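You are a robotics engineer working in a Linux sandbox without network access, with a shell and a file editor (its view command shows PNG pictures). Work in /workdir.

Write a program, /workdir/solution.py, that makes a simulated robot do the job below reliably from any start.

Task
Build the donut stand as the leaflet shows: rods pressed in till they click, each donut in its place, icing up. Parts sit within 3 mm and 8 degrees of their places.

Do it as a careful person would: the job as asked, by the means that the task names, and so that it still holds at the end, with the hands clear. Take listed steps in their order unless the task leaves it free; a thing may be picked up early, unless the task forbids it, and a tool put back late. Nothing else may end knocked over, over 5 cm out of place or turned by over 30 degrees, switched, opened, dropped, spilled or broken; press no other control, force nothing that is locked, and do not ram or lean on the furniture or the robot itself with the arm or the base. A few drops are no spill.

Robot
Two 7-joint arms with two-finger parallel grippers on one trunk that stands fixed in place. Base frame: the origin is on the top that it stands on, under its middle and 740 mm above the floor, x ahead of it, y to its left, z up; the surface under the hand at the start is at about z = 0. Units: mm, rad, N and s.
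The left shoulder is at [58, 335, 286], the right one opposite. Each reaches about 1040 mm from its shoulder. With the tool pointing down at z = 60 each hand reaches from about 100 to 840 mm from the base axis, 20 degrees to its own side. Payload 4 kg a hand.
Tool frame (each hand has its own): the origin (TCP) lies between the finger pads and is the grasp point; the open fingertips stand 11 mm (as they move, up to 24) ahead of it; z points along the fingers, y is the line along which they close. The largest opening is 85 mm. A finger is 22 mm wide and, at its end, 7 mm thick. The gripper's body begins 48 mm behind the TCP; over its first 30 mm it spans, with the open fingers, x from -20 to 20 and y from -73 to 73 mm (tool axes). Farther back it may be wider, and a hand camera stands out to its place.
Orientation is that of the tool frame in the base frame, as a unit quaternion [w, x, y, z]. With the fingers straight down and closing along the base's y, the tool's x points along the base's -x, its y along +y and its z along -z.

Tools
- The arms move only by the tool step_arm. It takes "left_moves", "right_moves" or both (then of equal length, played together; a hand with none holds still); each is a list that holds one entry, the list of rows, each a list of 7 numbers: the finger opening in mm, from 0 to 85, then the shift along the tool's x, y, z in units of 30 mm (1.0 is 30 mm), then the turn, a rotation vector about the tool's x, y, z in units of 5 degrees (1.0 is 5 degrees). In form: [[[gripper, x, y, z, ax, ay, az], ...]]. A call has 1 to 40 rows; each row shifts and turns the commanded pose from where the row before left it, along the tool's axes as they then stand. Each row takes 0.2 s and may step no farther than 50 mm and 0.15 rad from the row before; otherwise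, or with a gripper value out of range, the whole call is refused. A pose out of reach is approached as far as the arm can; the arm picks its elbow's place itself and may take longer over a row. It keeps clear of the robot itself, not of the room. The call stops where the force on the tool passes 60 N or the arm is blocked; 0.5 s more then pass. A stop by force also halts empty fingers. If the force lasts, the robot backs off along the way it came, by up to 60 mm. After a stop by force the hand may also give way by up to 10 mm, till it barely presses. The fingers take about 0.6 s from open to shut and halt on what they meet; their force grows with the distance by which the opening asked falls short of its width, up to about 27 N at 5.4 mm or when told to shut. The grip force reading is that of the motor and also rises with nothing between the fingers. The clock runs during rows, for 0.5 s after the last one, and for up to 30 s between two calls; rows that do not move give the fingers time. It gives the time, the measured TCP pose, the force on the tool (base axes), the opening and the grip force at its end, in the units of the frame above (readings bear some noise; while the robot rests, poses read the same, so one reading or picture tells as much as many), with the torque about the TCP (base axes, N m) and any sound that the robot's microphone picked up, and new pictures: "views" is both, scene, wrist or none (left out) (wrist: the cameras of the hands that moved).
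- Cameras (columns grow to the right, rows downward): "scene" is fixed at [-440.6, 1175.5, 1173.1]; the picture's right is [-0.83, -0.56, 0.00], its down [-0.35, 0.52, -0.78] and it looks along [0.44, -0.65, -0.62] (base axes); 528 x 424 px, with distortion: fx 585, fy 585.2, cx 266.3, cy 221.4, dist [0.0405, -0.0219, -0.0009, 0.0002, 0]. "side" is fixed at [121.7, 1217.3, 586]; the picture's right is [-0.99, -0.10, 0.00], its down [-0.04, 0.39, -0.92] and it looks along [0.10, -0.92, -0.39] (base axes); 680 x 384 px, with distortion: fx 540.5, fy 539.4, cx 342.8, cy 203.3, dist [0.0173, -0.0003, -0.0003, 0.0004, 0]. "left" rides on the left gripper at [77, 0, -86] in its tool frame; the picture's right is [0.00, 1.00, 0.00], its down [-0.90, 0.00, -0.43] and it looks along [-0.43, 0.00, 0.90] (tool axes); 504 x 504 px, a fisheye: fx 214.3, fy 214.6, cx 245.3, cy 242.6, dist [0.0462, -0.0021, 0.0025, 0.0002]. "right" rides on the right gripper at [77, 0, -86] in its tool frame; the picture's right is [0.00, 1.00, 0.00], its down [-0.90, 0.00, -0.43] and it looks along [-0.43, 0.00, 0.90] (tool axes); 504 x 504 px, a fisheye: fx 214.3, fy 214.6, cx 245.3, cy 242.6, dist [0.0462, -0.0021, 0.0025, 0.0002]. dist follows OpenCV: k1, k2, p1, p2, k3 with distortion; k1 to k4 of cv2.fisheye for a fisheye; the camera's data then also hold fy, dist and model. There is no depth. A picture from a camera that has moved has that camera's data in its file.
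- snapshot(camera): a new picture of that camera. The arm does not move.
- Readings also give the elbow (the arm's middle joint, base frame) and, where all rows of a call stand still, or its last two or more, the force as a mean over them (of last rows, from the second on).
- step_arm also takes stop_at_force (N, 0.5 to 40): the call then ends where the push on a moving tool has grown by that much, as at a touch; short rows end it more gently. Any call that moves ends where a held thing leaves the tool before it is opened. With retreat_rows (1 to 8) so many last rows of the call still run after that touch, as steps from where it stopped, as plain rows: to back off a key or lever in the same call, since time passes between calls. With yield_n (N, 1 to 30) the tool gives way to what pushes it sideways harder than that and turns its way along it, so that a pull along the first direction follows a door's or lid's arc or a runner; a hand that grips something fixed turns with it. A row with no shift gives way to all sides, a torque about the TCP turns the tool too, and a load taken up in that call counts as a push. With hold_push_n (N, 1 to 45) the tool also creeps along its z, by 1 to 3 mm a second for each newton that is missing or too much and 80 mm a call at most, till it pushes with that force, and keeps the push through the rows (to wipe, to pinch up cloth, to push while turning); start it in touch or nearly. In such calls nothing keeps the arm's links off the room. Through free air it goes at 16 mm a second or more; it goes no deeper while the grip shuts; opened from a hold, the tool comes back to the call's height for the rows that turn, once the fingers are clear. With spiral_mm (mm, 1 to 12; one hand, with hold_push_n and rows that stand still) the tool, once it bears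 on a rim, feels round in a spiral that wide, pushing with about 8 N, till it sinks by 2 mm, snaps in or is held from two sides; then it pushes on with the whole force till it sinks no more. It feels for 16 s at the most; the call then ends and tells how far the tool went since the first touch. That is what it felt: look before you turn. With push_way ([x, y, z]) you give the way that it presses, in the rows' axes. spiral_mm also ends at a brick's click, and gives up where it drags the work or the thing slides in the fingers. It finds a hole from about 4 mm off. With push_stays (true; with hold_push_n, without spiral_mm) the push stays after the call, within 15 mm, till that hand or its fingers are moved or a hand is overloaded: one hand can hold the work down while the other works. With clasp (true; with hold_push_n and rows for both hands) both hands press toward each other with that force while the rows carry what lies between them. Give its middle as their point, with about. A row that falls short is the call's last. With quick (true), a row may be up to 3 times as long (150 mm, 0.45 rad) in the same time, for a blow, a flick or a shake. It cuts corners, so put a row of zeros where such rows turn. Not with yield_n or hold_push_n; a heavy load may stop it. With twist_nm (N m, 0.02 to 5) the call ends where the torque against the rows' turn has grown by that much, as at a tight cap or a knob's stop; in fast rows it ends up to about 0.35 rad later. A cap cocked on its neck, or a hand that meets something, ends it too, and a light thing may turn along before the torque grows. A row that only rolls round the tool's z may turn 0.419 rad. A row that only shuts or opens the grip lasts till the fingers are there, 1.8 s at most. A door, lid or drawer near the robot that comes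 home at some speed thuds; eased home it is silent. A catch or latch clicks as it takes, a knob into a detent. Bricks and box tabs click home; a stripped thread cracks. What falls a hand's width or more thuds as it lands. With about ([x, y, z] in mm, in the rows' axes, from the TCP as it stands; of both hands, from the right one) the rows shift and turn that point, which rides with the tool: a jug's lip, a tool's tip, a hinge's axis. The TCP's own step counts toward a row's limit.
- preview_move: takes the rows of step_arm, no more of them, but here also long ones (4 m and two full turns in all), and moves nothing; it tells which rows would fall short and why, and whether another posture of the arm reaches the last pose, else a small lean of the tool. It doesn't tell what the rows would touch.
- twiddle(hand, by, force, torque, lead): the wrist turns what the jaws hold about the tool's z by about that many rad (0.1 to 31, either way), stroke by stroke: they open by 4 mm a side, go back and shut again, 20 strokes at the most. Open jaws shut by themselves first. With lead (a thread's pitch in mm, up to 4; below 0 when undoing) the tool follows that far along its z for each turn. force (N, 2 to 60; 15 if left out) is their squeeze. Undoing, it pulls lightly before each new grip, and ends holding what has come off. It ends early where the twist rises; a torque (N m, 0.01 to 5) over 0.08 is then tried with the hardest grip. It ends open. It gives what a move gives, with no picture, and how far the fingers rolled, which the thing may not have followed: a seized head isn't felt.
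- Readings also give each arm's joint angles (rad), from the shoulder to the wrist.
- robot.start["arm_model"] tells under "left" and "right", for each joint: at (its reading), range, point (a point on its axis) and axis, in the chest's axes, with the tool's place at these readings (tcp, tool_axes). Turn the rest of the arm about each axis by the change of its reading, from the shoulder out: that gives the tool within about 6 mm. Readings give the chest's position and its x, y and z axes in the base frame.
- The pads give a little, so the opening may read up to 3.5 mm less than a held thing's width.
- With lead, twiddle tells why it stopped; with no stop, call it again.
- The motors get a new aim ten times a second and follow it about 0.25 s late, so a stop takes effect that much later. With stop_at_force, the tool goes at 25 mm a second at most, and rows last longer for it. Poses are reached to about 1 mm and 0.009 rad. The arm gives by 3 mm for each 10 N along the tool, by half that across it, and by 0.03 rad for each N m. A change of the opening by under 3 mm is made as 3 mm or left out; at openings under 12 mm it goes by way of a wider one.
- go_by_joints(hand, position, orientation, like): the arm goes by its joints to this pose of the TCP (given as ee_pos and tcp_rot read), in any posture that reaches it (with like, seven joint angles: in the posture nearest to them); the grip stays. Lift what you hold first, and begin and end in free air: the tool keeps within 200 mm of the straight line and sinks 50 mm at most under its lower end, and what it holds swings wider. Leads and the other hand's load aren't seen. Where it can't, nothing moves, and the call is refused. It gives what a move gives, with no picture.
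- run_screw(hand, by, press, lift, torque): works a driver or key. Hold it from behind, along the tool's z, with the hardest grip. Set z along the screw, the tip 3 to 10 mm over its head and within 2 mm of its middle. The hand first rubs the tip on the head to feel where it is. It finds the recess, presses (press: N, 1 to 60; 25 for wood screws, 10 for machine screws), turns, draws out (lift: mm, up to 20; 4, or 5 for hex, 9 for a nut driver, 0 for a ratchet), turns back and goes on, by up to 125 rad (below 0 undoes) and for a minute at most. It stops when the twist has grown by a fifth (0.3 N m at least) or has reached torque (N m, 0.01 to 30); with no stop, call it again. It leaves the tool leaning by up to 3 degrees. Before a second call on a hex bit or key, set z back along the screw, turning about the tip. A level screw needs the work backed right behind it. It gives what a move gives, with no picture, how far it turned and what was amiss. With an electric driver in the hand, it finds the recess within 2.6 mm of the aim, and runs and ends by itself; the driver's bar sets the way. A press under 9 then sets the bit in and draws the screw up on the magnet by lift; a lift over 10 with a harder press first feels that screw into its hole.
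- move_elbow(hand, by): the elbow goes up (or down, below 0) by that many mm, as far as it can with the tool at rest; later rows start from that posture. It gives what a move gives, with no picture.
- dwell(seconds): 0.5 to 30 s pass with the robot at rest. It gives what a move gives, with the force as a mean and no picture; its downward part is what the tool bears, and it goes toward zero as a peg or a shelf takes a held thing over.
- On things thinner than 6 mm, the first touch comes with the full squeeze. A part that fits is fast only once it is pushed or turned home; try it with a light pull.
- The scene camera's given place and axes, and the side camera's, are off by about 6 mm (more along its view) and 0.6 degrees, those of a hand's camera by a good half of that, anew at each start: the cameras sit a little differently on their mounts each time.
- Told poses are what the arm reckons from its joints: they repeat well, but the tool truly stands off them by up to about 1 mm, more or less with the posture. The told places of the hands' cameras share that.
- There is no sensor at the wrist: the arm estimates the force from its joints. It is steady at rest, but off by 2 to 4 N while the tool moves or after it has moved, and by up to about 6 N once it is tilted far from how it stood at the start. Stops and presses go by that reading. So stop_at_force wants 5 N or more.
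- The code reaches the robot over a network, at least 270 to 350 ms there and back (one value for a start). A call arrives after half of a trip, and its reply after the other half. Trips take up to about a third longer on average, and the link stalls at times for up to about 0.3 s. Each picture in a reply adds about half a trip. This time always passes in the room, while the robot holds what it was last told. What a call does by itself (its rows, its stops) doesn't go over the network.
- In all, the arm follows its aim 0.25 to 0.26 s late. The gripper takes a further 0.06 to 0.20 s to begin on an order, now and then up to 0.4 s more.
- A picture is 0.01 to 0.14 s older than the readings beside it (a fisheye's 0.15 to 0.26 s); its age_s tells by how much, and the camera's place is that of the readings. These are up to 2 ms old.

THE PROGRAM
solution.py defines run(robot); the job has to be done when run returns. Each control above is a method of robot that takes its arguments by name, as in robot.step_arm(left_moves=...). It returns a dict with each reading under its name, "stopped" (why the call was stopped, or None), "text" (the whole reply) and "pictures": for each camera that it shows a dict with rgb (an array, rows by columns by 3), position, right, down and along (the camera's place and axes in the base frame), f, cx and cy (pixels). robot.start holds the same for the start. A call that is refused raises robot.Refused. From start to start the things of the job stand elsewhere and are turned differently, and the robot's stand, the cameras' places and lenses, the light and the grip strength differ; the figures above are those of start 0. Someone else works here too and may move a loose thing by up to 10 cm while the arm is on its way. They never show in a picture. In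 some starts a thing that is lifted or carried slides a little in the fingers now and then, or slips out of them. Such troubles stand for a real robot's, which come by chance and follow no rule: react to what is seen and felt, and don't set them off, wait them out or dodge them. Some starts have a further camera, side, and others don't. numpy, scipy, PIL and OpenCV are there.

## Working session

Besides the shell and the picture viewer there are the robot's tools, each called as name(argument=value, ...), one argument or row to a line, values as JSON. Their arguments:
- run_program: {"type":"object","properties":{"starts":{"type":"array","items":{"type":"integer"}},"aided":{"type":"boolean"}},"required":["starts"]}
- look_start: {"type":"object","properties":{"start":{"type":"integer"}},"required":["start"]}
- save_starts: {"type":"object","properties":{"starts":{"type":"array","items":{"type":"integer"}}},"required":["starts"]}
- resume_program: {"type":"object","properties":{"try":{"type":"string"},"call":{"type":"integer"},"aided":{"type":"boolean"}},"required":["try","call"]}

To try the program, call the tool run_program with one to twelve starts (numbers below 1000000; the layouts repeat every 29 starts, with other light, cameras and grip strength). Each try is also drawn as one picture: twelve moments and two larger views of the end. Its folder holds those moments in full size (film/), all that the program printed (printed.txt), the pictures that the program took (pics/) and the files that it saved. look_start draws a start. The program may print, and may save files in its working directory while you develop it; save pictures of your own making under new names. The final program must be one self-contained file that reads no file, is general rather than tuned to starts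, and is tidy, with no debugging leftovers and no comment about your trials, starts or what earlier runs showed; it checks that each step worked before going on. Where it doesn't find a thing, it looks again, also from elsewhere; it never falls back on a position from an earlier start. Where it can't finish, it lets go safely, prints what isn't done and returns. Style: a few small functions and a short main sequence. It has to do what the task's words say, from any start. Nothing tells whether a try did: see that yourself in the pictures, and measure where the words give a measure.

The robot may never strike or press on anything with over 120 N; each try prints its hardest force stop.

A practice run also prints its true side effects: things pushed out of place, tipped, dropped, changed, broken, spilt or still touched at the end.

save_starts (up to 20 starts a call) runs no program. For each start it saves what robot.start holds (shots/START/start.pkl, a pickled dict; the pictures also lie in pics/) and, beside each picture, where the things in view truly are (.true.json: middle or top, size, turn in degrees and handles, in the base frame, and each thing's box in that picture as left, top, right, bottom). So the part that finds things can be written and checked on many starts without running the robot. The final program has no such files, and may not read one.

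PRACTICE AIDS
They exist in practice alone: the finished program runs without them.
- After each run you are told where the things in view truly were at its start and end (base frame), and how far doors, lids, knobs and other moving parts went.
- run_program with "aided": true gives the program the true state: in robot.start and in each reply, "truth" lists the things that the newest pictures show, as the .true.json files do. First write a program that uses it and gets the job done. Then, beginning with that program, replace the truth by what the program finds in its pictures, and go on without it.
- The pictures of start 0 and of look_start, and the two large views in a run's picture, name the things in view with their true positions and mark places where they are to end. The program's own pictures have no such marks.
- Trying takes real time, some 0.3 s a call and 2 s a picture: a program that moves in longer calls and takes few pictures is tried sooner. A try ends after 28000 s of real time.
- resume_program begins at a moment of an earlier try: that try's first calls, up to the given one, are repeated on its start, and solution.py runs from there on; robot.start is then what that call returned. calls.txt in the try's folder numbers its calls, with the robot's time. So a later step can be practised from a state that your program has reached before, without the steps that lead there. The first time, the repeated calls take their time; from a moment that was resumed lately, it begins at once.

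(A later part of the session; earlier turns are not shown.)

```bash
cd /workdir && cat build.sh && wc -l src/*.py && cat src/p1_model.py src/p2_arm.py
```

```text
#!/bin/bash
# ./build.sh [final] | [RUN STEP [COUNT]]
cd /workdir
if [ "$1" = final ]; then cat src/p[0-9]*.py | grep -v '^ *note(' | sed -e :a -e '/^\n*$/{$d;N;ba' -e '}' > solution.py; exit; fi
cat src/p[0-9]*.py > solution.py
python3 - "$@" >> solution.py <<'P'
import sys,pickle,glob
a=sys.argv[1:]; R=None; C=0
if a and a[0]!='-':
    d=glob.glob(f'/workdir/runs/{a[0]}*')[0]; R=pickle.load(open(d+'/states.pkl','rb'))[int(a[1])]
    L=open(d+'/log.txt').read().split('\n'); T=[l.split()[1] for l in L if l.startswith(f'#{R[0]} ')][0]
    print('resume',d,'log call',R[0],T,[l for l in open(d+'/calls.txt').read().split('\n') if l and abs(float(l.split()[1])-float(T[1:]))<0.6],file=sys.stderr)
if len(a)>2: C=int(a[2])
print(f'RESUME={R!r}\nCOUNT={C}')
P
cat src/dbg.py >> solution.py
python3 -m py_compile solution.py
   62 src/dbg.py
  120 src/p1_model.py
  233 src/p2_arm.py
   55 src/p3_picture.py
  106 src/p4_find.py
  116 src/p5_edges.py
  111 src/p6_plan.py
  160 src/p7_job.py
  286 src/p8_hand.py
  135 src/p9_main.py
 1384 total
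"""Builds the donut stand: rods, discs, donuts, finials and sign, in the leaflet's order."""
import collections
import functools
import itertools
from dataclasses import dataclass

import cv2
import numpy as np
from scipy.optimize import least_squares
from scipy.spatial.transform import Rotation as Rot

# ---------------------------------------------------------------- the kit (mm, degrees)

UP = np.array([0.0, 0.0, 1.0])
BASE_TOP, RACK_TOP, TRAY_TOP = 24.0, 20.0, 5.0
BUSHES = {'left': (-95, 16), 'middle': (0, 16), 'right': (95, 16)}
SLOT = (0, -51.1)
SEAT = 8.0
CAP_DEPTH, FIGURE_LEAN = 13.0, 9.5

# name: kind, width, height, place in the rack
KIT = {
    'short rod': ('rod', 8, 100, (-70, 64, 4)),
    'medium rod': ('rod', 8, 126, (0, 64, 4)),
    'long rod': ('rod', 8, 152, (70, 64, 4)),
    'horseshoe': ('finial', 23, 65, (-70, -70, RACK_TOP)),
    'trophy': ('finial', 23, 65, (0, -70, RACK_TOP)),
    'rose': ('finial', 23, 65, (70, -70, RACK_TOP)),
    'sign': ('sign', 72, 37, (0, -120, 4)),
    'disc': ('disc', 56, 11, None),
    'chocolate': ('donut', 54, 26, None),
    'strawberry': ('donut', 54, 26, None),
    'vanilla': ('donut', 54, 26, None),
}
STEPS = [
    ('medium rod', 'left'), ('long rod', 'middle'), ('short rod', 'right'),
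    ('disc', 'left'), ('disc', 'middle'), ('disc', 'right'),
    ('strawberry', 'left'), ('chocolate', 'middle'), ('vanilla', 'right'),
    ('vanilla', 'left'), ('strawberry', 'middle'), ('chocolate', 'right'),
    ('chocolate', 'left'), ('vanilla', 'middle'), ('strawberry', 'middle'),
    ('rose', 'right'), ('horseshoe', 'left'), ('trophy', 'middle'),
    ('sign', 'slot'),
]


class Trouble(Exception):
    """A step did not go as it should."""


class Slipped(Trouble):
    """The load has left the fingers."""


class Part:
    """A part of the kit; foot is the middle of its underside, axis the way from there to its top."""

    def __init__(self, name, foot, yaw=0.0, axis=UP):
        self.name, self.foot, self.yaw, self.axis = name, foot, yaw, axis
        self.kind, self.width, self.height, self.home = KIT[name]
        self.is_ring, self.lying = self.kind in ('disc', 'donut'), axis[2] < 0.75

    def along(self, share):
        return self.foot + share * self.height * self.axis

    def axes(self, heading):
        """Its own axes, turned about its z by the heading."""
        tilt = np.arccos(self.axis[2]) * spin(bearing_of(self.axis)).apply([0, 1, 0])
        return Rot.from_rotvec(tilt) * spin(self.yaw + heading)

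    def blocks(self):
        """Upright rounded boxes round it: x, y, yaw, half length, half width, radius, top."""
        if self.axis[2] < 1:
            top = max(self.foot[2], self.along(1)[2]) + 4
            return [(*self.along(0.5)[:2], bearing_of(self.axis), apart(self.foot, self.along(0.5)), 0, self.width / 2, top)]
        x, y, z = self.foot
        if self.kind == 'sign':
            return [(x, y, self.yaw, 36, 3, 0, z + self.height)]
        if self.kind == 'finial':
            return [(x, y, 0, 0, 0, 11.5, z + 22), (x, y, self.yaw, 21, 7, 0, z + self.height)]
        if self.kind == 'donut':
            return [(x, y, 0, 0, 0, 27, z + 19), (x, y, 0, 0, 0, 21, z + self.height)]
        return [(x, y, 0, 0, 0, self.width / 2, z + self.height)]

    def shells(self):
        """Point sets whose convex hulls hold it."""
        for x, y, yaw, length, width, radius, top in self.blocks():
            rim = circle(radius + 2, 12) + np.sign(circle(1, 12)) * [length, width, 0]
            yield at((x, y, yaw), [*(rim + self.foot[2] * UP), *(rim + top * UP)])


def spin(yaw):
    return Rot.from_euler('z', yaw, degrees=True)


def at(frame, points):
    """Points given in a frame (x, y, yaw) on the table, in the robot's base frame."""
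    return spin(frame[2]).apply(np.array(points, float)) + [frame[0], frame[1], 0]


def within(frame, points):
    """The reverse of at."""
    return spin(-frame[2]).apply(points - np.array([frame[0], frame[1], 0]))


def circle(radius, count=24):
    return radius * spin((np.arange(count)[:, None] + 0.5) * 360 / count).apply([1, 0, 0])


def bearing_of(way):
    return np.degrees(np.arctan2(way[1], way[0]))


def unit(v):
    return v / np.linalg.norm(v, axis=-1, keepdims=True)


def apart(a, b):
    return float(np.hypot(a[0] - b[0], a[1] - b[1]))


# ---------------------------------------------------------------- arms

SIGN = {'left': 1, 'right': -1}
UPPER_ARM, FOREARM, WRIST_TO_TCP = 421.0, 314.0, 309.5
TOUCH, CREEP = 6.0, 1.2  # the force that counts as a touch, and the stride in which one is felt for


def attitude(yaw, pitch=0.0):
    """Fingers down, the camera facing along yaw; a pitch below 0 brings the camera on top."""
    return Rot.from_euler('ZY', [yaw, -pitch], degrees=True) * Rot.from_quat([0, 1, 0, 0])


def heading_of(turn):
    return bearing_of(turn.apply([0, 1, 0])) - 90


def posture(side, point, turn, swivel=0.0):
    """Joint angles for a tool pose, the elbow swivelled from on top, and their room to their ends."""
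    def zyz(m):
        return np.arctan2(m[1, 2], m[0, 2]), np.arccos(np.clip(m[2, 2], -1, 1)), np.arctan2(m[2, 1], -m[2, 0])

    s = SIGN[side]
    wrist = point - WRIST_TO_TCP * turn.apply(UP) - [60, 330 * s, 286]
    span, bearing = np.linalg.norm(wrist), np.arctan2(wrist[1], wrist[0])
    elbow = np.arccos(np.clip((span ** 2 - UPPER_ARM ** 2 - FOREARM ** 2) / (2 * UPPER_ARM * FOREARM), -1, 1))
    lift = np.arccos(wrist[2] / span) - np.arcsin(min(1, FOREARM * np.sin(elbow) / span))
    upper = Rot.from_rotvec(swivel * wrist / span) * Rot.from_euler('ZY', [bearing, lift])
    a, b, c = zyz(upper.as_matrix()) if swivel else (bearing, lift, 0.0)
    if abs(c) > np.pi / 2:
        a, b, c = a - np.pi * np.sign(a), -b, c - np.pi * np.sign(c)
    roll, flex, twist = zyz(((upper * Rot.from_euler('y', elbow)).inv() * turn * spin(180)).as_matrix())
    room = min((span - 247) / 80, (728 - span) / 60, 2.0 - flex, flex - 0.3, 2.5 - abs(roll),
               2.85 - abs(twist), 2.0 - abs(bearing), (np.hypot(*wrist[:2]) - 150) / 100)
    return [-s * a, b, s * c, elbow, s * roll, flex, s * twist], room


def fingertip(opening):
    """How far the fingertips stand ahead of the TCP."""
    return np.interp(opening, [0, 25, 55, 72, 85], [24, 23.5, 20, 15.5, 11])


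def box(x0, x1, y0, y1, z0, z1):
    """Points on a box's surface."""
    ticks = [np.linspace(a, b, int((b - a) / 7) + 2) for a, b in ((x0, x1), (y0, y1), (z0, z1))]
    grid = np.stack(np.meshgrid(*ticks), -1).reshape(-1, 3)
    return grid[((grid == grid.min(0)) | (grid == grid.max(0))).any(1)]


def gripper(opening):
    """The gripper's pieces, as points in the tool frame."""
    half, tip = opening / 2, fingertip(opening)
    knee, root = np.array([0, half + 30, tip - 40]), np.array([0, 66, -68])
    outer = np.vstack([box(-14, 14, -14, 0, -3, 0) + p for p in np.linspace(knee, root, 8)])
    inner = np.vstack([box(-19, 19, 0, 10, -3, 0) + p for p in np.linspace([0, half + 3, tip - 38], [0, 12, -70], 8)])
    finger = [box(-11, 11, half, half + 9, tip - 37, tip), outer, inner]
    return finger + [p * [1, -1, 1] for p in finger] + [box(-20, 20, -36, 36, -78, -48),
                                                        box(-32, 32, -42, 42, -100, -78)]


@functools.cache
def hull(opening):
    """Points all over the hand, its camera and the wrist, in the tool frame."""
    wrist = [circle(38 if z > -150 else 48, 30) + z * UP for z in range(-100, -330, -10)]
    return np.vstack([*gripper(opening), *wrist, box(-56, -30, -22, 22, -120, -80), box(66, 97, -14, 14, -112, -80),
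                      box(38, 70, -10, 10, -122, -102), box(35, 85, -45, 45, -165, -135)])


def clearance(points, blocks):
    """The least distance of the points from the blocks."""
    blocks = np.array(blocks, float)
    blocks = blocks[np.hypot(*(blocks[:, :2] - points[0, :2]).T) - blocks[:, 3:6].sum(1) < 330]
    x, y, yaw, length, width, radius, top = blocks.T[..., None]
    dx, dy, c, s = points[:, 0] - x, points[:, 1] - y, np.cos(np.radians(yaw)), np.sin(np.radians(yaw))
    beside = np.hypot(np.maximum(abs(dx * c + dy * s) - length, 0), np.maximum(abs(dy * c - dx * s) - width, 0))
    return np.maximum(beside - radius, points[:, 2] - top).min(initial=100)


def best_posture(side, points, turn):
    """The posture at the first point that keeps most room at all of them, and that room."""
    best = None, -np.inf
    for swivel in (0.0, 0.45, -0.45):
        found = [posture(side, point, turn, swivel) for point in points]
        room = min(0.45, *(r for _, r in found)) - 0.1 * abs(swivel)
        if room > best[1]:
            best = found[0][0], room
        if room > 0.35:
            break
    return best


def aloft(side, point, turn, height):
    """The point raised to travel height, and drawn toward the shoulder if it is far out."""
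    high = np.array([point[0], point[1], max(height, point[2])])
    wrist = high - WRIST_TO_TCP * turn.apply(UP) - [60, 330 * SIGN[side], 286]
    excess = np.hypot(*wrist[:2]) - np.sqrt(650 ** 2 - wrist[2] ** 2)
    return high - max(0, excess) * unit(wrist * [1, 1, 0])


class Arm:
    """One arm: its last readings, the pose that it was last told, and its camera's mounting error."""

    def __init__(self, robot, side):
        self.robot, self.side, self.clicks, self.loaded = robot, side, 0, False
        self.read(robot.start)
        self.aim, self.facing, self.opening = self.point, self.turn, 85.0
        self.mounting = np.zeros(6)

    def read(self, reply):
        w, x, y, z = reply[f'{self.side}_tcp_rot']
        self.point, self.turn = np.array(reply[f'{self.side}_ee_pos'], float), Rot.from_quat([x, y, z, w])
        self.width, self.squeeze = reply[f'{self.side}_gripper_width'], reply[f'{self.side}_finger_force']
        self.force = np.array(reply[f'{self.side}_wrist_force'], float)
        self.clicks += any(line.startswith('heard') and 'snap' in line for line in reply['text'].splitlines())

    def rest(self):
        self.read(self.robot.dwell(seconds=0.8))

    def holds(self):
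        """Whether the fingers bear on something; a doubtful reading is taken again at rest."""
        for _ in range(4):
            if self.width > 3 and self.squeeze > 0.4:
                return True
            self.rest()
        return False

    def settle(self, reply, point, turn):
        """Notes where a call toward a pose has left the hand, and that its load is still there; gives any stop."""
        self.read(reply)
        way, stop = point - self.aim, reply['stopped'] or 'out of reach' * ('out of reach' in reply['text'])
        if "row's line" in stop:
            point = self.aim + way * np.clip((self.point - self.aim) @ way / (way @ way), 0, 1)
        elif stop:
            point, turn = self.point, self.turn
        self.aim, self.facing = point, turn
        if self.loaded and not self.holds():
            self.loaded = False
            raise Slipped('it slipped out of the fingers')
        return stop

    def moves(self, rows):
        return {f'{self.side}_moves': [[[float(v) for v in (self.opening, *row)] for row in rows]]}

    def step(self, rows, point, turn, **feel):
        return self.settle(self.robot.step_arm(**self.moves(rows), **feel), point, turn)

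    def move(self, point, stride=40, **feel):
        """Goes straight to the point; tells whether it got there, rather than to a touch that was asked for."""
        for _ in range(4):
            way = self.facing.inv().apply(point - self.aim)
            count = int(np.clip(np.ceil(np.linalg.norm(way) / stride), 1, 40))
            stop = self.step([[*way / count / 30, 0, 0, 0]] * count, point, self.facing, **feel)
            if 'left the tool' not in stop:
                break
        if stop and "row's line" not in stop:
            raise Trouble(f'the {self.side} hand did not get to {point.round()} ({stop})')
        return not stop

    def face(self, turn):
        """Turns the tool a little, on the spot."""
        way = (self.facing.inv() * turn).as_rotvec(degrees=True)
        count = int(np.linalg.norm(way) / 8) + 1
        self.step([[0, 0, 0, *way / count / 5]] * count, self.aim, turn)

    def sink(self, by):
        """Goes straight down, creeping at the end; tells whether it got there, rather than to a touch."""
        end = self.aim - by * UP
        return ((by < 20 or self.move(end + 8 * UP, 10, stop_at_force=TOUCH))
                and self.move(end, CREEP, stop_at_force=TOUCH))

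    def grip(self, *openings):
        """Moves the fingers through the openings in turn."""
        self.opening, self.loaded = openings[-1], False
        rows = [[float(opening)] + [0.0] * 6 for opening in (*openings, self.opening, self.opening)]
        self.settle(self.robot.step_arm(**{f'{self.side}_moves': [rows]}), self.aim, self.facing)

    def swing(self, point, turn, onward=(), choosy=True):
        """Goes through free air by the joints, into a posture that also suits the onward points."""
        x, y, z, w = turn.as_quat().tolist()
        wish = {'like': [float(q) for q in best_posture(self.side, [point, *onward], turn)[0]]} if choosy else {}
        try:
            reply = self.robot.go_by_joints(hand=self.side, position=point.tolist(), orientation=[w, x, y, z], **wish)
        except self.robot.Refused:
            return False
        return not self.settle(reply, point, turn)

    def rows_through(self, poses):
        """The rows that lead through the poses, or none if the arm would fall short of one."""
        rows = [[*r.inv().apply(q - p) / 30, *(r.inv() * t).as_rotvec(True) / 5]
                for (p, r), (q, t) in itertools.pairwise([(self.aim, self.facing), *poses])]
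        fine = len(rows) <= 40 and 'every row is in reach' in self.robot.preview_move(**self.moves(rows))['text']
        return rows if fine else []

    def reaches(self, points):
        return not points or bool(self.rows_through([(point, self.facing) for point in points]))

    def glide(self, point, turn, onward=()):
        """Goes straight through free air, turning whichever way round keeps the onward points in reach too."""
        short = (heading_of(turn) - heading_of(self.facing) + 180) % 360 - 180
        for yaw in (short, short - np.copysign(360, short)):
            lean = ((spin(yaw) * self.facing).inv() * turn).as_rotvec(degrees=True)
            count = int(max(np.linalg.norm(point - self.aim) / 45, (abs(yaw) + np.linalg.norm(lean)) / 8)) + 1
            poses = [(self.aim + s * (point - self.aim), spin(s * yaw) * self.facing * Rot.from_rotvec(s * lean, True))
                     for s in np.linspace(0, 1, count + 1)[1:]]
            if rows := self.rows_through(poses + [(p, turn) for p in onward]):
                return not self.step(rows[:count], point, turn)
        return False

    def jump(self, point, turn, onward=()):
        """Gets to a pose from which the onward points are in reach, if need be by a detour; tells whether it did."""
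        front = np.array([420.0, 280.0 * SIGN[self.side], 380.0]), attitude(180)
        ways = self.swing, self.glide, self.swing, self.glide, functools.partial(self.swing, choosy=False)
        for attempt, go in enumerate(ways):
            if attempt > 1 and not self.swing(*front):
                self.glide(*front)
            if go(point, turn, onward) and self.reaches(onward):
                return True
        return False

    def rise(self):
        """Goes up to where the hand is above everything."""
        if self.aim[2] < 220:
            self.move(np.array([*self.aim[:2], 220]))
        self.move(aloft(self.side, self.aim, self.facing, 290))

    def park(self):
        spot = np.array([150.0, 820.0 * SIGN[self.side], 350.0])
        if np.linalg.norm(self.point - spot) > 20:
            self.jump(spot, attitude(-110 * SIGN[self.side]))

    def look(self):
        return Picture(self.robot.snapshot(camera=self.side)['pictures'][self.side], self)
```

```bash
cd /workdir && cat src/p8_hand.py
```

```text
# ---------------------------------------------------------------- taking a part


@dataclass
class Load:
    """A part in a hand, and the heading from which it was taken; its foot lies at inside, in the tool frame."""
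    arm: Arm
    part: Part
    grasp: Grasp
    heading: float
    inside: np.ndarray

    def foot(self):
        return self.arm.point + self.arm.turn.apply(self.inside)

    def found_at(self, foot):
        self.inside = self.arm.turn.inv().apply(foot - self.arm.point)

    def bring(self, foot, stride=40, **feel):
        """Moves the foot to a point, from where the readings put it now."""
        return self.arm.move(self.arm.aim + foot - self.foot(), stride, **feel)


def options(bench, goal):
    """Ways to take a part for a goal, as cost, side, part, grasp and approach; little room at either end costs."""
    parts, found = [part for part in bench.loose if part.name == goal.name], []
    for side, grasp in itertools.product(SIGN, grasps(parts[0]) if parts else []):
        settings = setting(side, goal, grasp, bench.built, bench.blocks(parts[0] if goal.home else None))
        cost = grasp.cost + 0.3 * (side != bench.busy) + 0.5 * bench.setbacks[goal.name, side, grasp.pitch]
        for part in parts if settings else []:
            blocks, headings = bench.blocks(part), (0, 180) if part.lying else grasp.headings
            for way in filter(None, (approach(side, part, grasp, heading, blocks) for heading in headings)):
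                onward = min(s.cost + turning_cost(part, way.heading, s.heading) for s in settings)
                found.append((cost + way.cost + onward, side, part, grasp, way))
    return [choice for choice in found if choice[0] < np.inf]


def measure_rack(bench, picture):
    """Fits the rack's outline against the table; tells whether it was found."""
    guess, edge = [*bench.rack, 0], RACK_EDGE.copy()
    edge[faces_camera(edge, guess, picture), 0, 2] = 0
    pose, share = fit(picture, [(edge, BLUE, 1)], guess, [4, 4, 2, 0.5], (7, 4, 2))
    note('rack', pose - guess, share)
    if share > 0.5:
        bench.move_frame('rack', pose, [part for part in bench.loose if part.home and not part.lying])
    return share > 0.5


def measure_lean(picture, rod):
    """A rod that has been handled may lean in its hole."""
    score, top = spot_rod_top(picture, rod)
    note('lean', score, top - rod.along(1))
    if score < 0.5:
        raise Trouble('it is not in the rack')
    if apart(top, rod.foot) > 3:
        pivot = rod.foot + 8 * UP
        rod.axis = unit(top - pivot)
        rod.foot = pivot - 8 * rod.axis


def measure_ring(picture, part, reach):
    """Where a disc or donut is, within reach of where it is thought to be."""
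    found = spot_rings(picture, part.name, part.foot + UP * min(part.height, 21), reach)
    if not found:
        raise Trouble('it is not where it should be')
    guess = Part(part.name, np.array([*found[0][1][:2], part.foot[2]]))
    pose, share = fit(picture, [(outline(guess, picture), None, 1)], [*guess.foot[:2], 0, guess.foot[2]],
                      [2, 2, 0.01, 0.3], (4, 2))
    note('ring', found[0][0], guess.foot - part.foot, pose[[0, 1, 3]] - part.foot, share)
    return np.array([*pose[:2], part.foot[2]]) if share > 0.4 else guess.foot


def reach_round(arm, part, low, up):
    """Lowers the open fingers round the part; beside one that lies they feel for the ground. Gives their place."""
    arm.move(low + 55 * up)
    arm.move(low + 40 * up)
    if not arm.move(arm.aim + low + 8 * part.lying * up - arm.point, 10, stop_at_force=7):
        raise Trouble('the fingers met something')
    if part.lying:
        low = low if arm.sink(15) else arm.point + 1.2 * UP
        arm.move(low)
    return low


def close_on(bench, arm, part, grasp, way):
    """Shuts the fingers on the part and lifts it."""
    (low, turn), up = grasp.pose(part, way.heading), UP if part.lying else part.axis
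    arm.face(turn)
    low = reach_round(arm, part, low, up)
    if part.is_ring and apart(measure_ring(bench.look(arm, part), part, 15), part.foot) > 4:
        raise Trouble('it is not between the fingers')
    arm.grip(*(56, 53, 50, 47, 44) if part.kind == 'donut' else (0,))
    arm.rest()
    note('grip', arm.width, arm.squeeze, arm.point - low)
    if not arm.holds() or not -12 < arm.width - grasp.width < 3:
        arm.grip(grasp.opening)
        raise Trouble('the fingers missed it')
    foot = low - (turn * attitude(0, grasp.pitch).inv()).apply(grasp.offset)
    bench.load = Load(arm, part, grasp, way.heading, arm.turn.inv().apply(foot - arm.point) * [1, 0, 1])
    bench.loose.remove(part)
    arm.loaded = True
    arm.move(low + 25 * up, 8)
    arm.move(arm.aim + way.clear - way.low - 25 * UP)
    arm.move(way.top)


def go_over(bench, choices):
    """Brings an open hand over a part by the cheapest choice that the arm can do; gives arm, part, grasp and way."""
    for _, side, part, grasp, way in sorted(choices, key=lambda choice: choice[0])[:6]:
        note('take', part.name, side, grasp.pitch, grasp.width, way.heading, way.cost)
        arm = bench.use(side)
        arm.grip(grasp.opening)
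        if way.reached_by(arm):
            return arm, part, grasp, way
    raise Trouble('it is not to be seen, or no hand has room at it')


def take(bench, goal):
    arm, part, grasp, way = go_over(bench, options(bench, goal))
    arm.move(way.low + 70 * UP)
    if part.is_ring:
        part.foot = measure_ring(bench.look(arm, part), part, 25)
    elif not part.lying:
        if not measure_rack(bench, bench.look(arm)):
            raise Trouble('the rack is not where it was')
        if part.kind == 'rod' and bench.setbacks[part.name]:
            measure_lean(arm.look(), part)
    close_on(bench, arm, part, grasp, way)


# ---------------------------------------------------------------- setting a part

# where to try for a hole, in turn, with x along the hand's heading
TRIES = sorted(np.vstack([[0, 0, 0], field(-2.6, 2.6, -2.6, 2.6, 1.29)]), key=lambda p: np.hypot(p[0], 1.3 * p[1]))[:22]


def measure_base(bench, picture):
    guess = [*bench.base, 0]
    far_edge = BASE_EDGE[~faces_camera(BASE_EDGE, guess, picture)]
    edges = [(BRASS_EDGE, BLUE, 1), (far_edge, -(RED + GREEN + BLUE) / 3, 0.7)]
    pose, share = fit(picture, edges, guess, [2, 2, 0.5, 1], (4, 2))
    note('base', pose - guess, share)
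    if share > 0.4:
        bench.move_frame('base', pose, bench.built)


def touch_down(load, spot):
    """Touches a rod down on a level spot, to learn how far it stands out of the fingers."""
    load.bring(spot + 28 * UP)
    if load.bring(spot - 10 * UP, CREEP, stop_at_force=TOUCH):
        raise Trouble('the rod does not touch down')
    note('touch', load.foot() - spot, load.arm.force)
    load.found_at(np.array([*load.foot()[:2], spot[2]]))
    load.bring(spot + 4 * UP)


def measure_foot(load):
    """Looks at a held rod's foot against the white base."""
    picture, (x, y, z) = load.arm.look(), load.foot()
    pose, share = fit(picture, [(outline(Part(load.part.name, load.foot()), picture), BLUE, 1)], [x, y, 0, z],
                      [2, 2, 0.01, 0.01], (4, 2))
    note('foot', spin(-heading_of(load.arm.turn)).apply(pose[[0, 1, 3]] - [x, y, z]), share)
    if share > 0.5:
        load.found_at(pose[[0, 1, 3]])


def thread(load, mouth, depth, above=12):
    """Lowers the foot through the mouth; where it lands on the rim, lifts it and tries a little aside.

    Tells whether it then came to bear on something, short of the depth."""
    arm = load.arm
    for offset in TRIES:
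        spot = mouth + spin(heading_of(arm.facing)).apply(offset)
        load.bring(spot + above * UP)
        free = load.bring(spot - 5 * UP, CREEP, stop_at_force=TOUCH) and arm.sink(depth - 5)
        sunk = mouth[2] - load.foot()[2]
        note('tried', offset, spin(-heading_of(arm.facing)).apply(load.foot() - mouth), depth, arm.force)
        if free or sunk > 3.5:
            return not free
        above = 4 - sunk
        arm.move(arm.aim + 4 * UP)
    raise Trouble('it does not go in')


def release(bench):
    arm = bench.load.arm
    arm.grip(bench.load.grasp.opening)
    bench.load = None
    arm.move(arm.aim + 15 * UP, 8)


def set_rod(bench, goal, way, mouth):
    """Presses it down till it clicks; if that takes much, it slides up in the fingers till the palm bears on it."""
    load, arm = bench.load, bench.load.arm
    touch_down(load, mouth + arm.facing.apply([0, 15, 0]))
    measure_foot(load)
    arm.clicks = 0
    thread(load, mouth, BASE_TOP - SEAT + 3, above=4)
    if not arm.clicks and load.foot()[2] > SEAT + 3.5:
        raise Trouble('it jams in the bush')
    while not arm.clicks:
        if arm.force[2] > 55 or arm.point[2] + 48 < goal.height:
            raise Trouble('it did not click')
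        arm.move(arm.aim - 3 * UP)
    note('pressed', arm.point, arm.force)
    arm.move(arm.point)
    release(bench)


def set_ring(bench, goal, way, mouth):
    """Leads it down its rod and looks whether it lies in its place; if it slips on the way, it gets there too."""
    load, arm = bench.load, bench.load.arm
    try:
        thread(load, mouth, mouth[2] - (way.low - load.grasp.offset)[2] - (0.5 if goal.kind == 'disc' else 1.5))
    except Slipped:
        print(f'The {goal.name} slipped as it was led down.')
    release(bench)
    arm.move(np.array([*arm.aim[:2], way.clear[2]]))
    measure_ring(arm.look(), goal, 8)


def set_finial(bench, goal, way, mouth):
    try:
        thread(bench.load, mouth, CAP_DEPTH + 5)
    except Slipped:
        print(f'The {goal.name} slipped as it was set on.')
    release(bench)


def square(bench, finial):
    """Pinches a finial's flat figure, which turns it true to the base; tells whether it is there."""
    figure = Part(finial.name, finial.foot + spin(finial.yaw).apply([0, -6.7, 0]), finial.yaw,
                  Rot.from_euler('xz', [-FIGURE_LEAN, finial.yaw], degrees=True).apply(UP))
    pinches = [Grasp(p, tip_offset(p, 3, 48), 3, 34, cost=abs(p) / 50) for p in FINIAL_PITCHES]
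    arm, _, pinch, way = go_over(bench, [
        (way.cost + pinch.cost + 0.5 * (side != bench.busy), side, figure, pinch, way)
        for side, pinch, heading in itertools.product(SIGN, pinches, (0, 180))
        if (way := approach(side, figure, pinch, heading, bench.blocks(finial)))])
    if not arm.move(way.low, 10, stop_at_force=7):
        raise Trouble('the fingers met something')
    arm.grip(0)
    note('pinch', arm.width, arm.squeeze, arm.force)
    there = 0.8 < arm.width < 9
    arm.grip(pinch.opening)
    arm.move(way.clear)
    arm.move(way.top)
    return there


def set_sign(bench, goal, way, mouth):
    if not thread(bench.load, mouth, BASE_TOP - SEAT + 5):
        raise Trouble('it does not come to rest in the slot')
    release(bench)


def carry(bench, goal):
    """Brings the load above its goal; gives the way by which it is to go down."""
    load = bench.load
    ways = setting(load.arm.side, goal, load.grasp, bench.built, bench.blocks())
    costs = [way.cost + turning_cost(load.part, load.heading, way.heading) for way in ways]
    for k in np.argsort(costs)[:5]:
        note('set', ways[k].heading, costs[k])
        if costs[k] < np.inf and ways[k].reached_by(load.arm):
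            return ways[k]
    raise Trouble('its place is out of reach')


def build_in(bench, place):
    """Carries the load to its place, measures the base once more, and sets it there."""
    load, goal = bench.load, bench.goal(bench.load.part.name, place)
    arm, way = load.arm, carry(bench, goal)
    level = max([rod.along(1)[2] for rod in bench.built if apart(rod.foot, goal.foot) < 10], default=BASE_TOP)
    load.bring(np.array([*goal.foot[:2], level + (55 if level == BASE_TOP else 35)]))
    measure_base(bench, bench.look(arm).behind([Part(goal.name, load.foot(), goal.yaw)]))
    goal = bench.goal(goal.name, place)
    arm.face(load.grasp.pose(goal, way.heading)[1])
    setter = {'rod': set_rod, 'finial': set_finial, 'sign': set_sign}.get(goal.kind, set_ring)
    setter(bench, goal, way, np.array([*goal.foot[:2], level]))
    bench.built.append(goal)
    arm.move(np.array([*arm.aim[:2], way.clear[2]]))
    arm.move(way.top)
    if goal.kind == 'finial' and not square(bench, goal):
        bench.built.remove(goal)
        raise Trouble('it is not on its rod')
```

```bash
cd /workdir && cat src/p9_main.py src/dbg.py
```

```text
# ---------------------------------------------------------------- making mishaps good


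def stand_back(bench):
    """Sets the load down where it lay, or in its place in the rack."""
    load, name = bench.load, bench.load.part.name
    home = bench.in_rack(name) if load.part.home else load.part
    way = carry(bench, home)
    if home.home:
        load.bring(home.foot + 60 * UP)
        measure_rack(bench, bench.look(load.arm))
        home = bench.in_rack(name)
    if home.kind == 'rod':
        touch_down(load, at(bench.rack, [home.home[0] + 16, home.home[1], RACK_TOP]))
    thread(load, home.foot + 13 * UP, 17 if home.home else 13)
    release(bench)
    bench.loose.append(home)
    load.arm.move(np.array([*load.arm.aim[:2], way.clear[2]]))
    load.arm.move(way.top)


def free_hand(bench):
    """Gets the working hand empty and above everything; a load that can't go back is let go where it touches down."""
    arm = bench.arms[bench.busy]
    try:
        arm.rise()
        if arm.loaded:
            bench.setbacks[bench.load.part.name, arm.side, bench.load.grasp.pitch] += 1
            stand_back(bench)
    except Trouble as trouble:
        print(f'Freeing the hand: {trouble}.')
        note('TROUBLE again', trouble)
        if arm.loaded:
            arm.sink(bench.load.foot()[2])
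            release(bench)
        arm.rise()


def look_again(bench):
    """Finds the loose parts anew, and the base and the rack if they have been moved; gives the pictures."""
    for pictures in look_over(bench):
        for which, spot, least in (('base', spot_base, 0.5), ('rack', spot_rack, 0.55)):
            old = getattr(bench, which)
            score, frame = max((spot(p, old, 130, old[2] + np.arange(-30, 31, 2)) for p in pictures), key=lambda f: f[0])
            note('again', which, score, frame - old)
            if score > least and apart(frame, old) > 9:
                bench.move_frame(which, frame, bench.built if which == 'base' else [])
        if take_stock(bench, pictures):
            break
    return pictures


def two_views(bench, spot, across):
    """Two pictures from above a spot, one from either side of it."""
    def plan(side, yaw):
        points = [spot + s * across - attitude(yaw).apply([77, 0, 215]) for s in (-70, 70)]
        return best_posture(side, points, attitude(yaw))[1], side, attitude(yaw), points

    _, side, turn, (first, second) = max(itertools.starmap(plan, itertools.product(SIGN, ALL_ROUND)), key=lambda p: p[0])
    arm = bench.use(side)
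    if not arm.jump(first + 60 * UP, turn, [first, second]):
        raise Trouble('no hand gets above it')
    pictures = [arm.look() for point in (first, second) if arm.move(point)]
    arm.rise()
    return pictures


def meeting(cameras, points):
    """Where the sight lines from the cameras through the points meet."""
    across = [np.eye(3) - np.outer(sight, sight) for sight in unit(np.subtract(points, cameras))]
    return np.linalg.solve(sum(across), sum(plane @ camera for plane, camera in zip(across, cameras)))


def find_fallen_rod(bench, pictures, name):
    """The rod as it lies on the bench, if it does."""
    length, standing = KIT[name][2], [part for part in bench.loose if part.kind == 'rod']
    score, frame = clearest(lambda p, middle, reach: spot_lying_rod(p.behind(standing), length, [*middle, 14], reach), pictures)
    note('fallen', score, frame)
    if score < 0.4:
        return None
    middle = at(frame, [0, 0, 14])
    views = two_views(bench, middle, spin(frame[2]).apply([0, 1, 0]))
    scores, frames = zip(*(spot_lying_rod(view, length, middle, 30, frame[2] + np.arange(-14, 14, 0.5), 0.8) for view in views))
    foot, top = (meeting([view.pose()[0] for view in views], [at(f, [x, 0, 14]) for f in frames]) for x in (-length / 2, length / 2))
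    note('lies', scores, foot, top, np.linalg.norm(top - foot))
    axis = unit((top - foot) * [1, 1, abs(top - foot)[2] > 6])
    rod = Part(name, (foot + top - length * axis) / 2, bearing_of(axis), axis)
    return rod if min(scores) > 0.4 and abs(axis[2]) < 0.7 else None


def make_good(bench, name):
    """Looks again after a mishap, and stands a rod that has fallen back in the rack."""
    pictures = look_again(bench)
    if KIT[name][0] == 'rod' and (rod := find_fallen_rod(bench, pictures, name)):
        bench.loose = [rod if part.name == name else part for part in bench.loose]
        take(bench, bench.in_rack(name))
        stand_back(bench)


# ---------------------------------------------------------------- the job


def do_step(bench, name, place):
    """Builds one part in; after a mishap it frees the hand, looks again and begins anew."""
    done = len(bench.built)
    for attempt in range(6):
        try:
            if attempt:
                make_good(bench, name)
            take(bench, bench.goal(name, place))
            build_in(bench, place)
        except Trouble as trouble:
            print(f'The {name} ({place}): {trouble}.')
            note('TROUBLE', trouble)
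            bench.setbacks[name] += 1
            free_hand(bench)
        if len(bench.built) > done:
            return
    raise Trouble(f'the {name} could not be built in')


def run(robot):
    bench = Bench(robot)
    try:
        survey(bench)
        for name, place in STEPS:
            do_step(bench, name, place)
    except Trouble as trouble:
        print(f'Stopped: {trouble}. Not done:', ', '.join(f'{n} ({p})' for n, p in STEPS[len(bench.built):]))
    else:
        print('The donut stand is built.')
    for arm in bench.arms.values():
        arm.park()




import pickle as _pk, traceback as _tb
_LOG=open('log.txt','w'); _DATA=[]; _S={'n':0,'t':0,'bench':None}
_SKIP=('chest','ee_pos','tcp_rot','wrist_force','ft_torque','gripper_width','finger_force','time_s','elbow','joint angles','joints allow','mean force')
def _f(a):
    if isinstance(a,(np.ndarray,list,tuple)): return '['+' '.join(_f(x) for x in a)+']'
    return f'{a:.2f}' if isinstance(a,(float,np.floating)) else str(a)
def _r(v): return ' '.join(f'{x:.1f}' for x in v)
def note(*a): _LOG.write(f"#{_S['n']} t{_S['t']:.0f} "+' '.join(_f(x) for x in a)+'\n'); _LOG.flush()
class _Spy:
    def __init__(s,r): s.r=r; s.start=r.start; s.Refused=r.Refused
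    def __getattr__(s,k):
        def call(**kw):
            try: rep=getattr(s.r,k)(**kw)
            except s.Refused as e: _S['n']+=1; note('REFUSED',k,e); raise
            _S['n']+=1; _S['t']=rep.get('time_s',_S['t']); _S['truth']=rep.get('truth')
            if k!='snapshot':
                x=' | '.join(l.split('; the comm')[0] for l in rep['text'].split('\n') if l.strip() and not any(q in l for q in _SKIP))
                side=kw.get('hand') or ('left' if 'left_moves' in kw else 'right' if 'right_moves' in kw else _S['bench'].busy)
                if k!='preview_move': note(' .',k[:4],side[0],_r(rep[side+'_ee_pos']),'F',_r(rep[side+'_wrist_force']),'w',rep[side+'_gripper_width'],rep[side+'_finger_force'],_r(rep[side+'_joint angles'])+' e%.0f'%rep[side+'_elbow'][2],x[:400])
                else: note(' . preview',x[:200])
            return rep
        return call
_look=Arm.look
def _spy_look(arm):
    p=_look(arm); b=_S['bench']
    _DATA.append(dict(n=_S['n'],side=arm.side,pic=p.shot,point=arm.point,turn=arm.turn.as_quat(),width=arm.width,mounting=arm.mounting.copy(),truth=_S['truth'],base=b.base,rack=b.rack,
        loose=[(q.name,q.foot.copy(),q.yaw) for q in b.loose],built=[(q.name,q.foot.copy(),q.yaw) for q in b.built],step=_S.get('step')))
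    note('picture',len(_DATA)-1)
    return p
Arm.look=_spy_look
_init=Bench.__init__
def _spy_init(b,r): _init(b,r); _S['bench']=b
Bench.__init__=_spy_init
_STATES={}
def _state(b):
    P=lambda ps:[(q.name,q.foot.tolist(),float(q.yaw)) for q in ps]
    return dict(arms={k:(a.aim.tolist(),a.facing.as_quat().tolist(),float(a.opening),a.mounting.tolist()) for k,a in b.arms.items()},
        base=b.base.tolist(),rack=b.rack.tolist(),busy=b.busy,loose=P(b.loose),built=P(b.built),fences=[tuple(map(float,f)) for f in b.fences],tray=[t.tolist() for t in b.tray])
_do=do_step
_FIRST=len(RESUME[1]['built']) if RESUME else 0
def do_step(b,name,place):
    k=_S['k']=_S.get('k',-1)+1
    if k<_FIRST or COUNT and k>=_FIRST+COUNT: return
    _S['step']=(name,place); _STATES[len(b.built)]=(_S['n'],_state(b)); _pk.dump(_STATES,open('states.pkl','wb'))
    note('STEP',len(b.built),name,place)
    return _do(b,name,place)
if RESUME:
    _S['n']=RESUME[0]
    def survey(b):
        st=RESUME[1]
        for k,(aim,q,o,m) in st['arms'].items():
            a=b.arms[k]; a.aim,a.facing,a.opening=np.array(aim),Rot.from_quat(q),o; a.mounting[:]=m
        b.base,b.rack,b.busy,b.fences=np.array(st['base']),np.array(st['rack']),st['busy'],st['fences']
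        b.tray=st.get('tray',[])
        b.loose,b.built=([Part(n,np.array(f),y) for n,f,y in st[k]] for k in ('loose','built'))
_run=run
def run(robot):
    try: _run(_Spy(robot))
    except Exception: print(_tb.format_exc()[-900:])
    finally: _pk.dump(_DATA,open('data.pkl','wb'))
```

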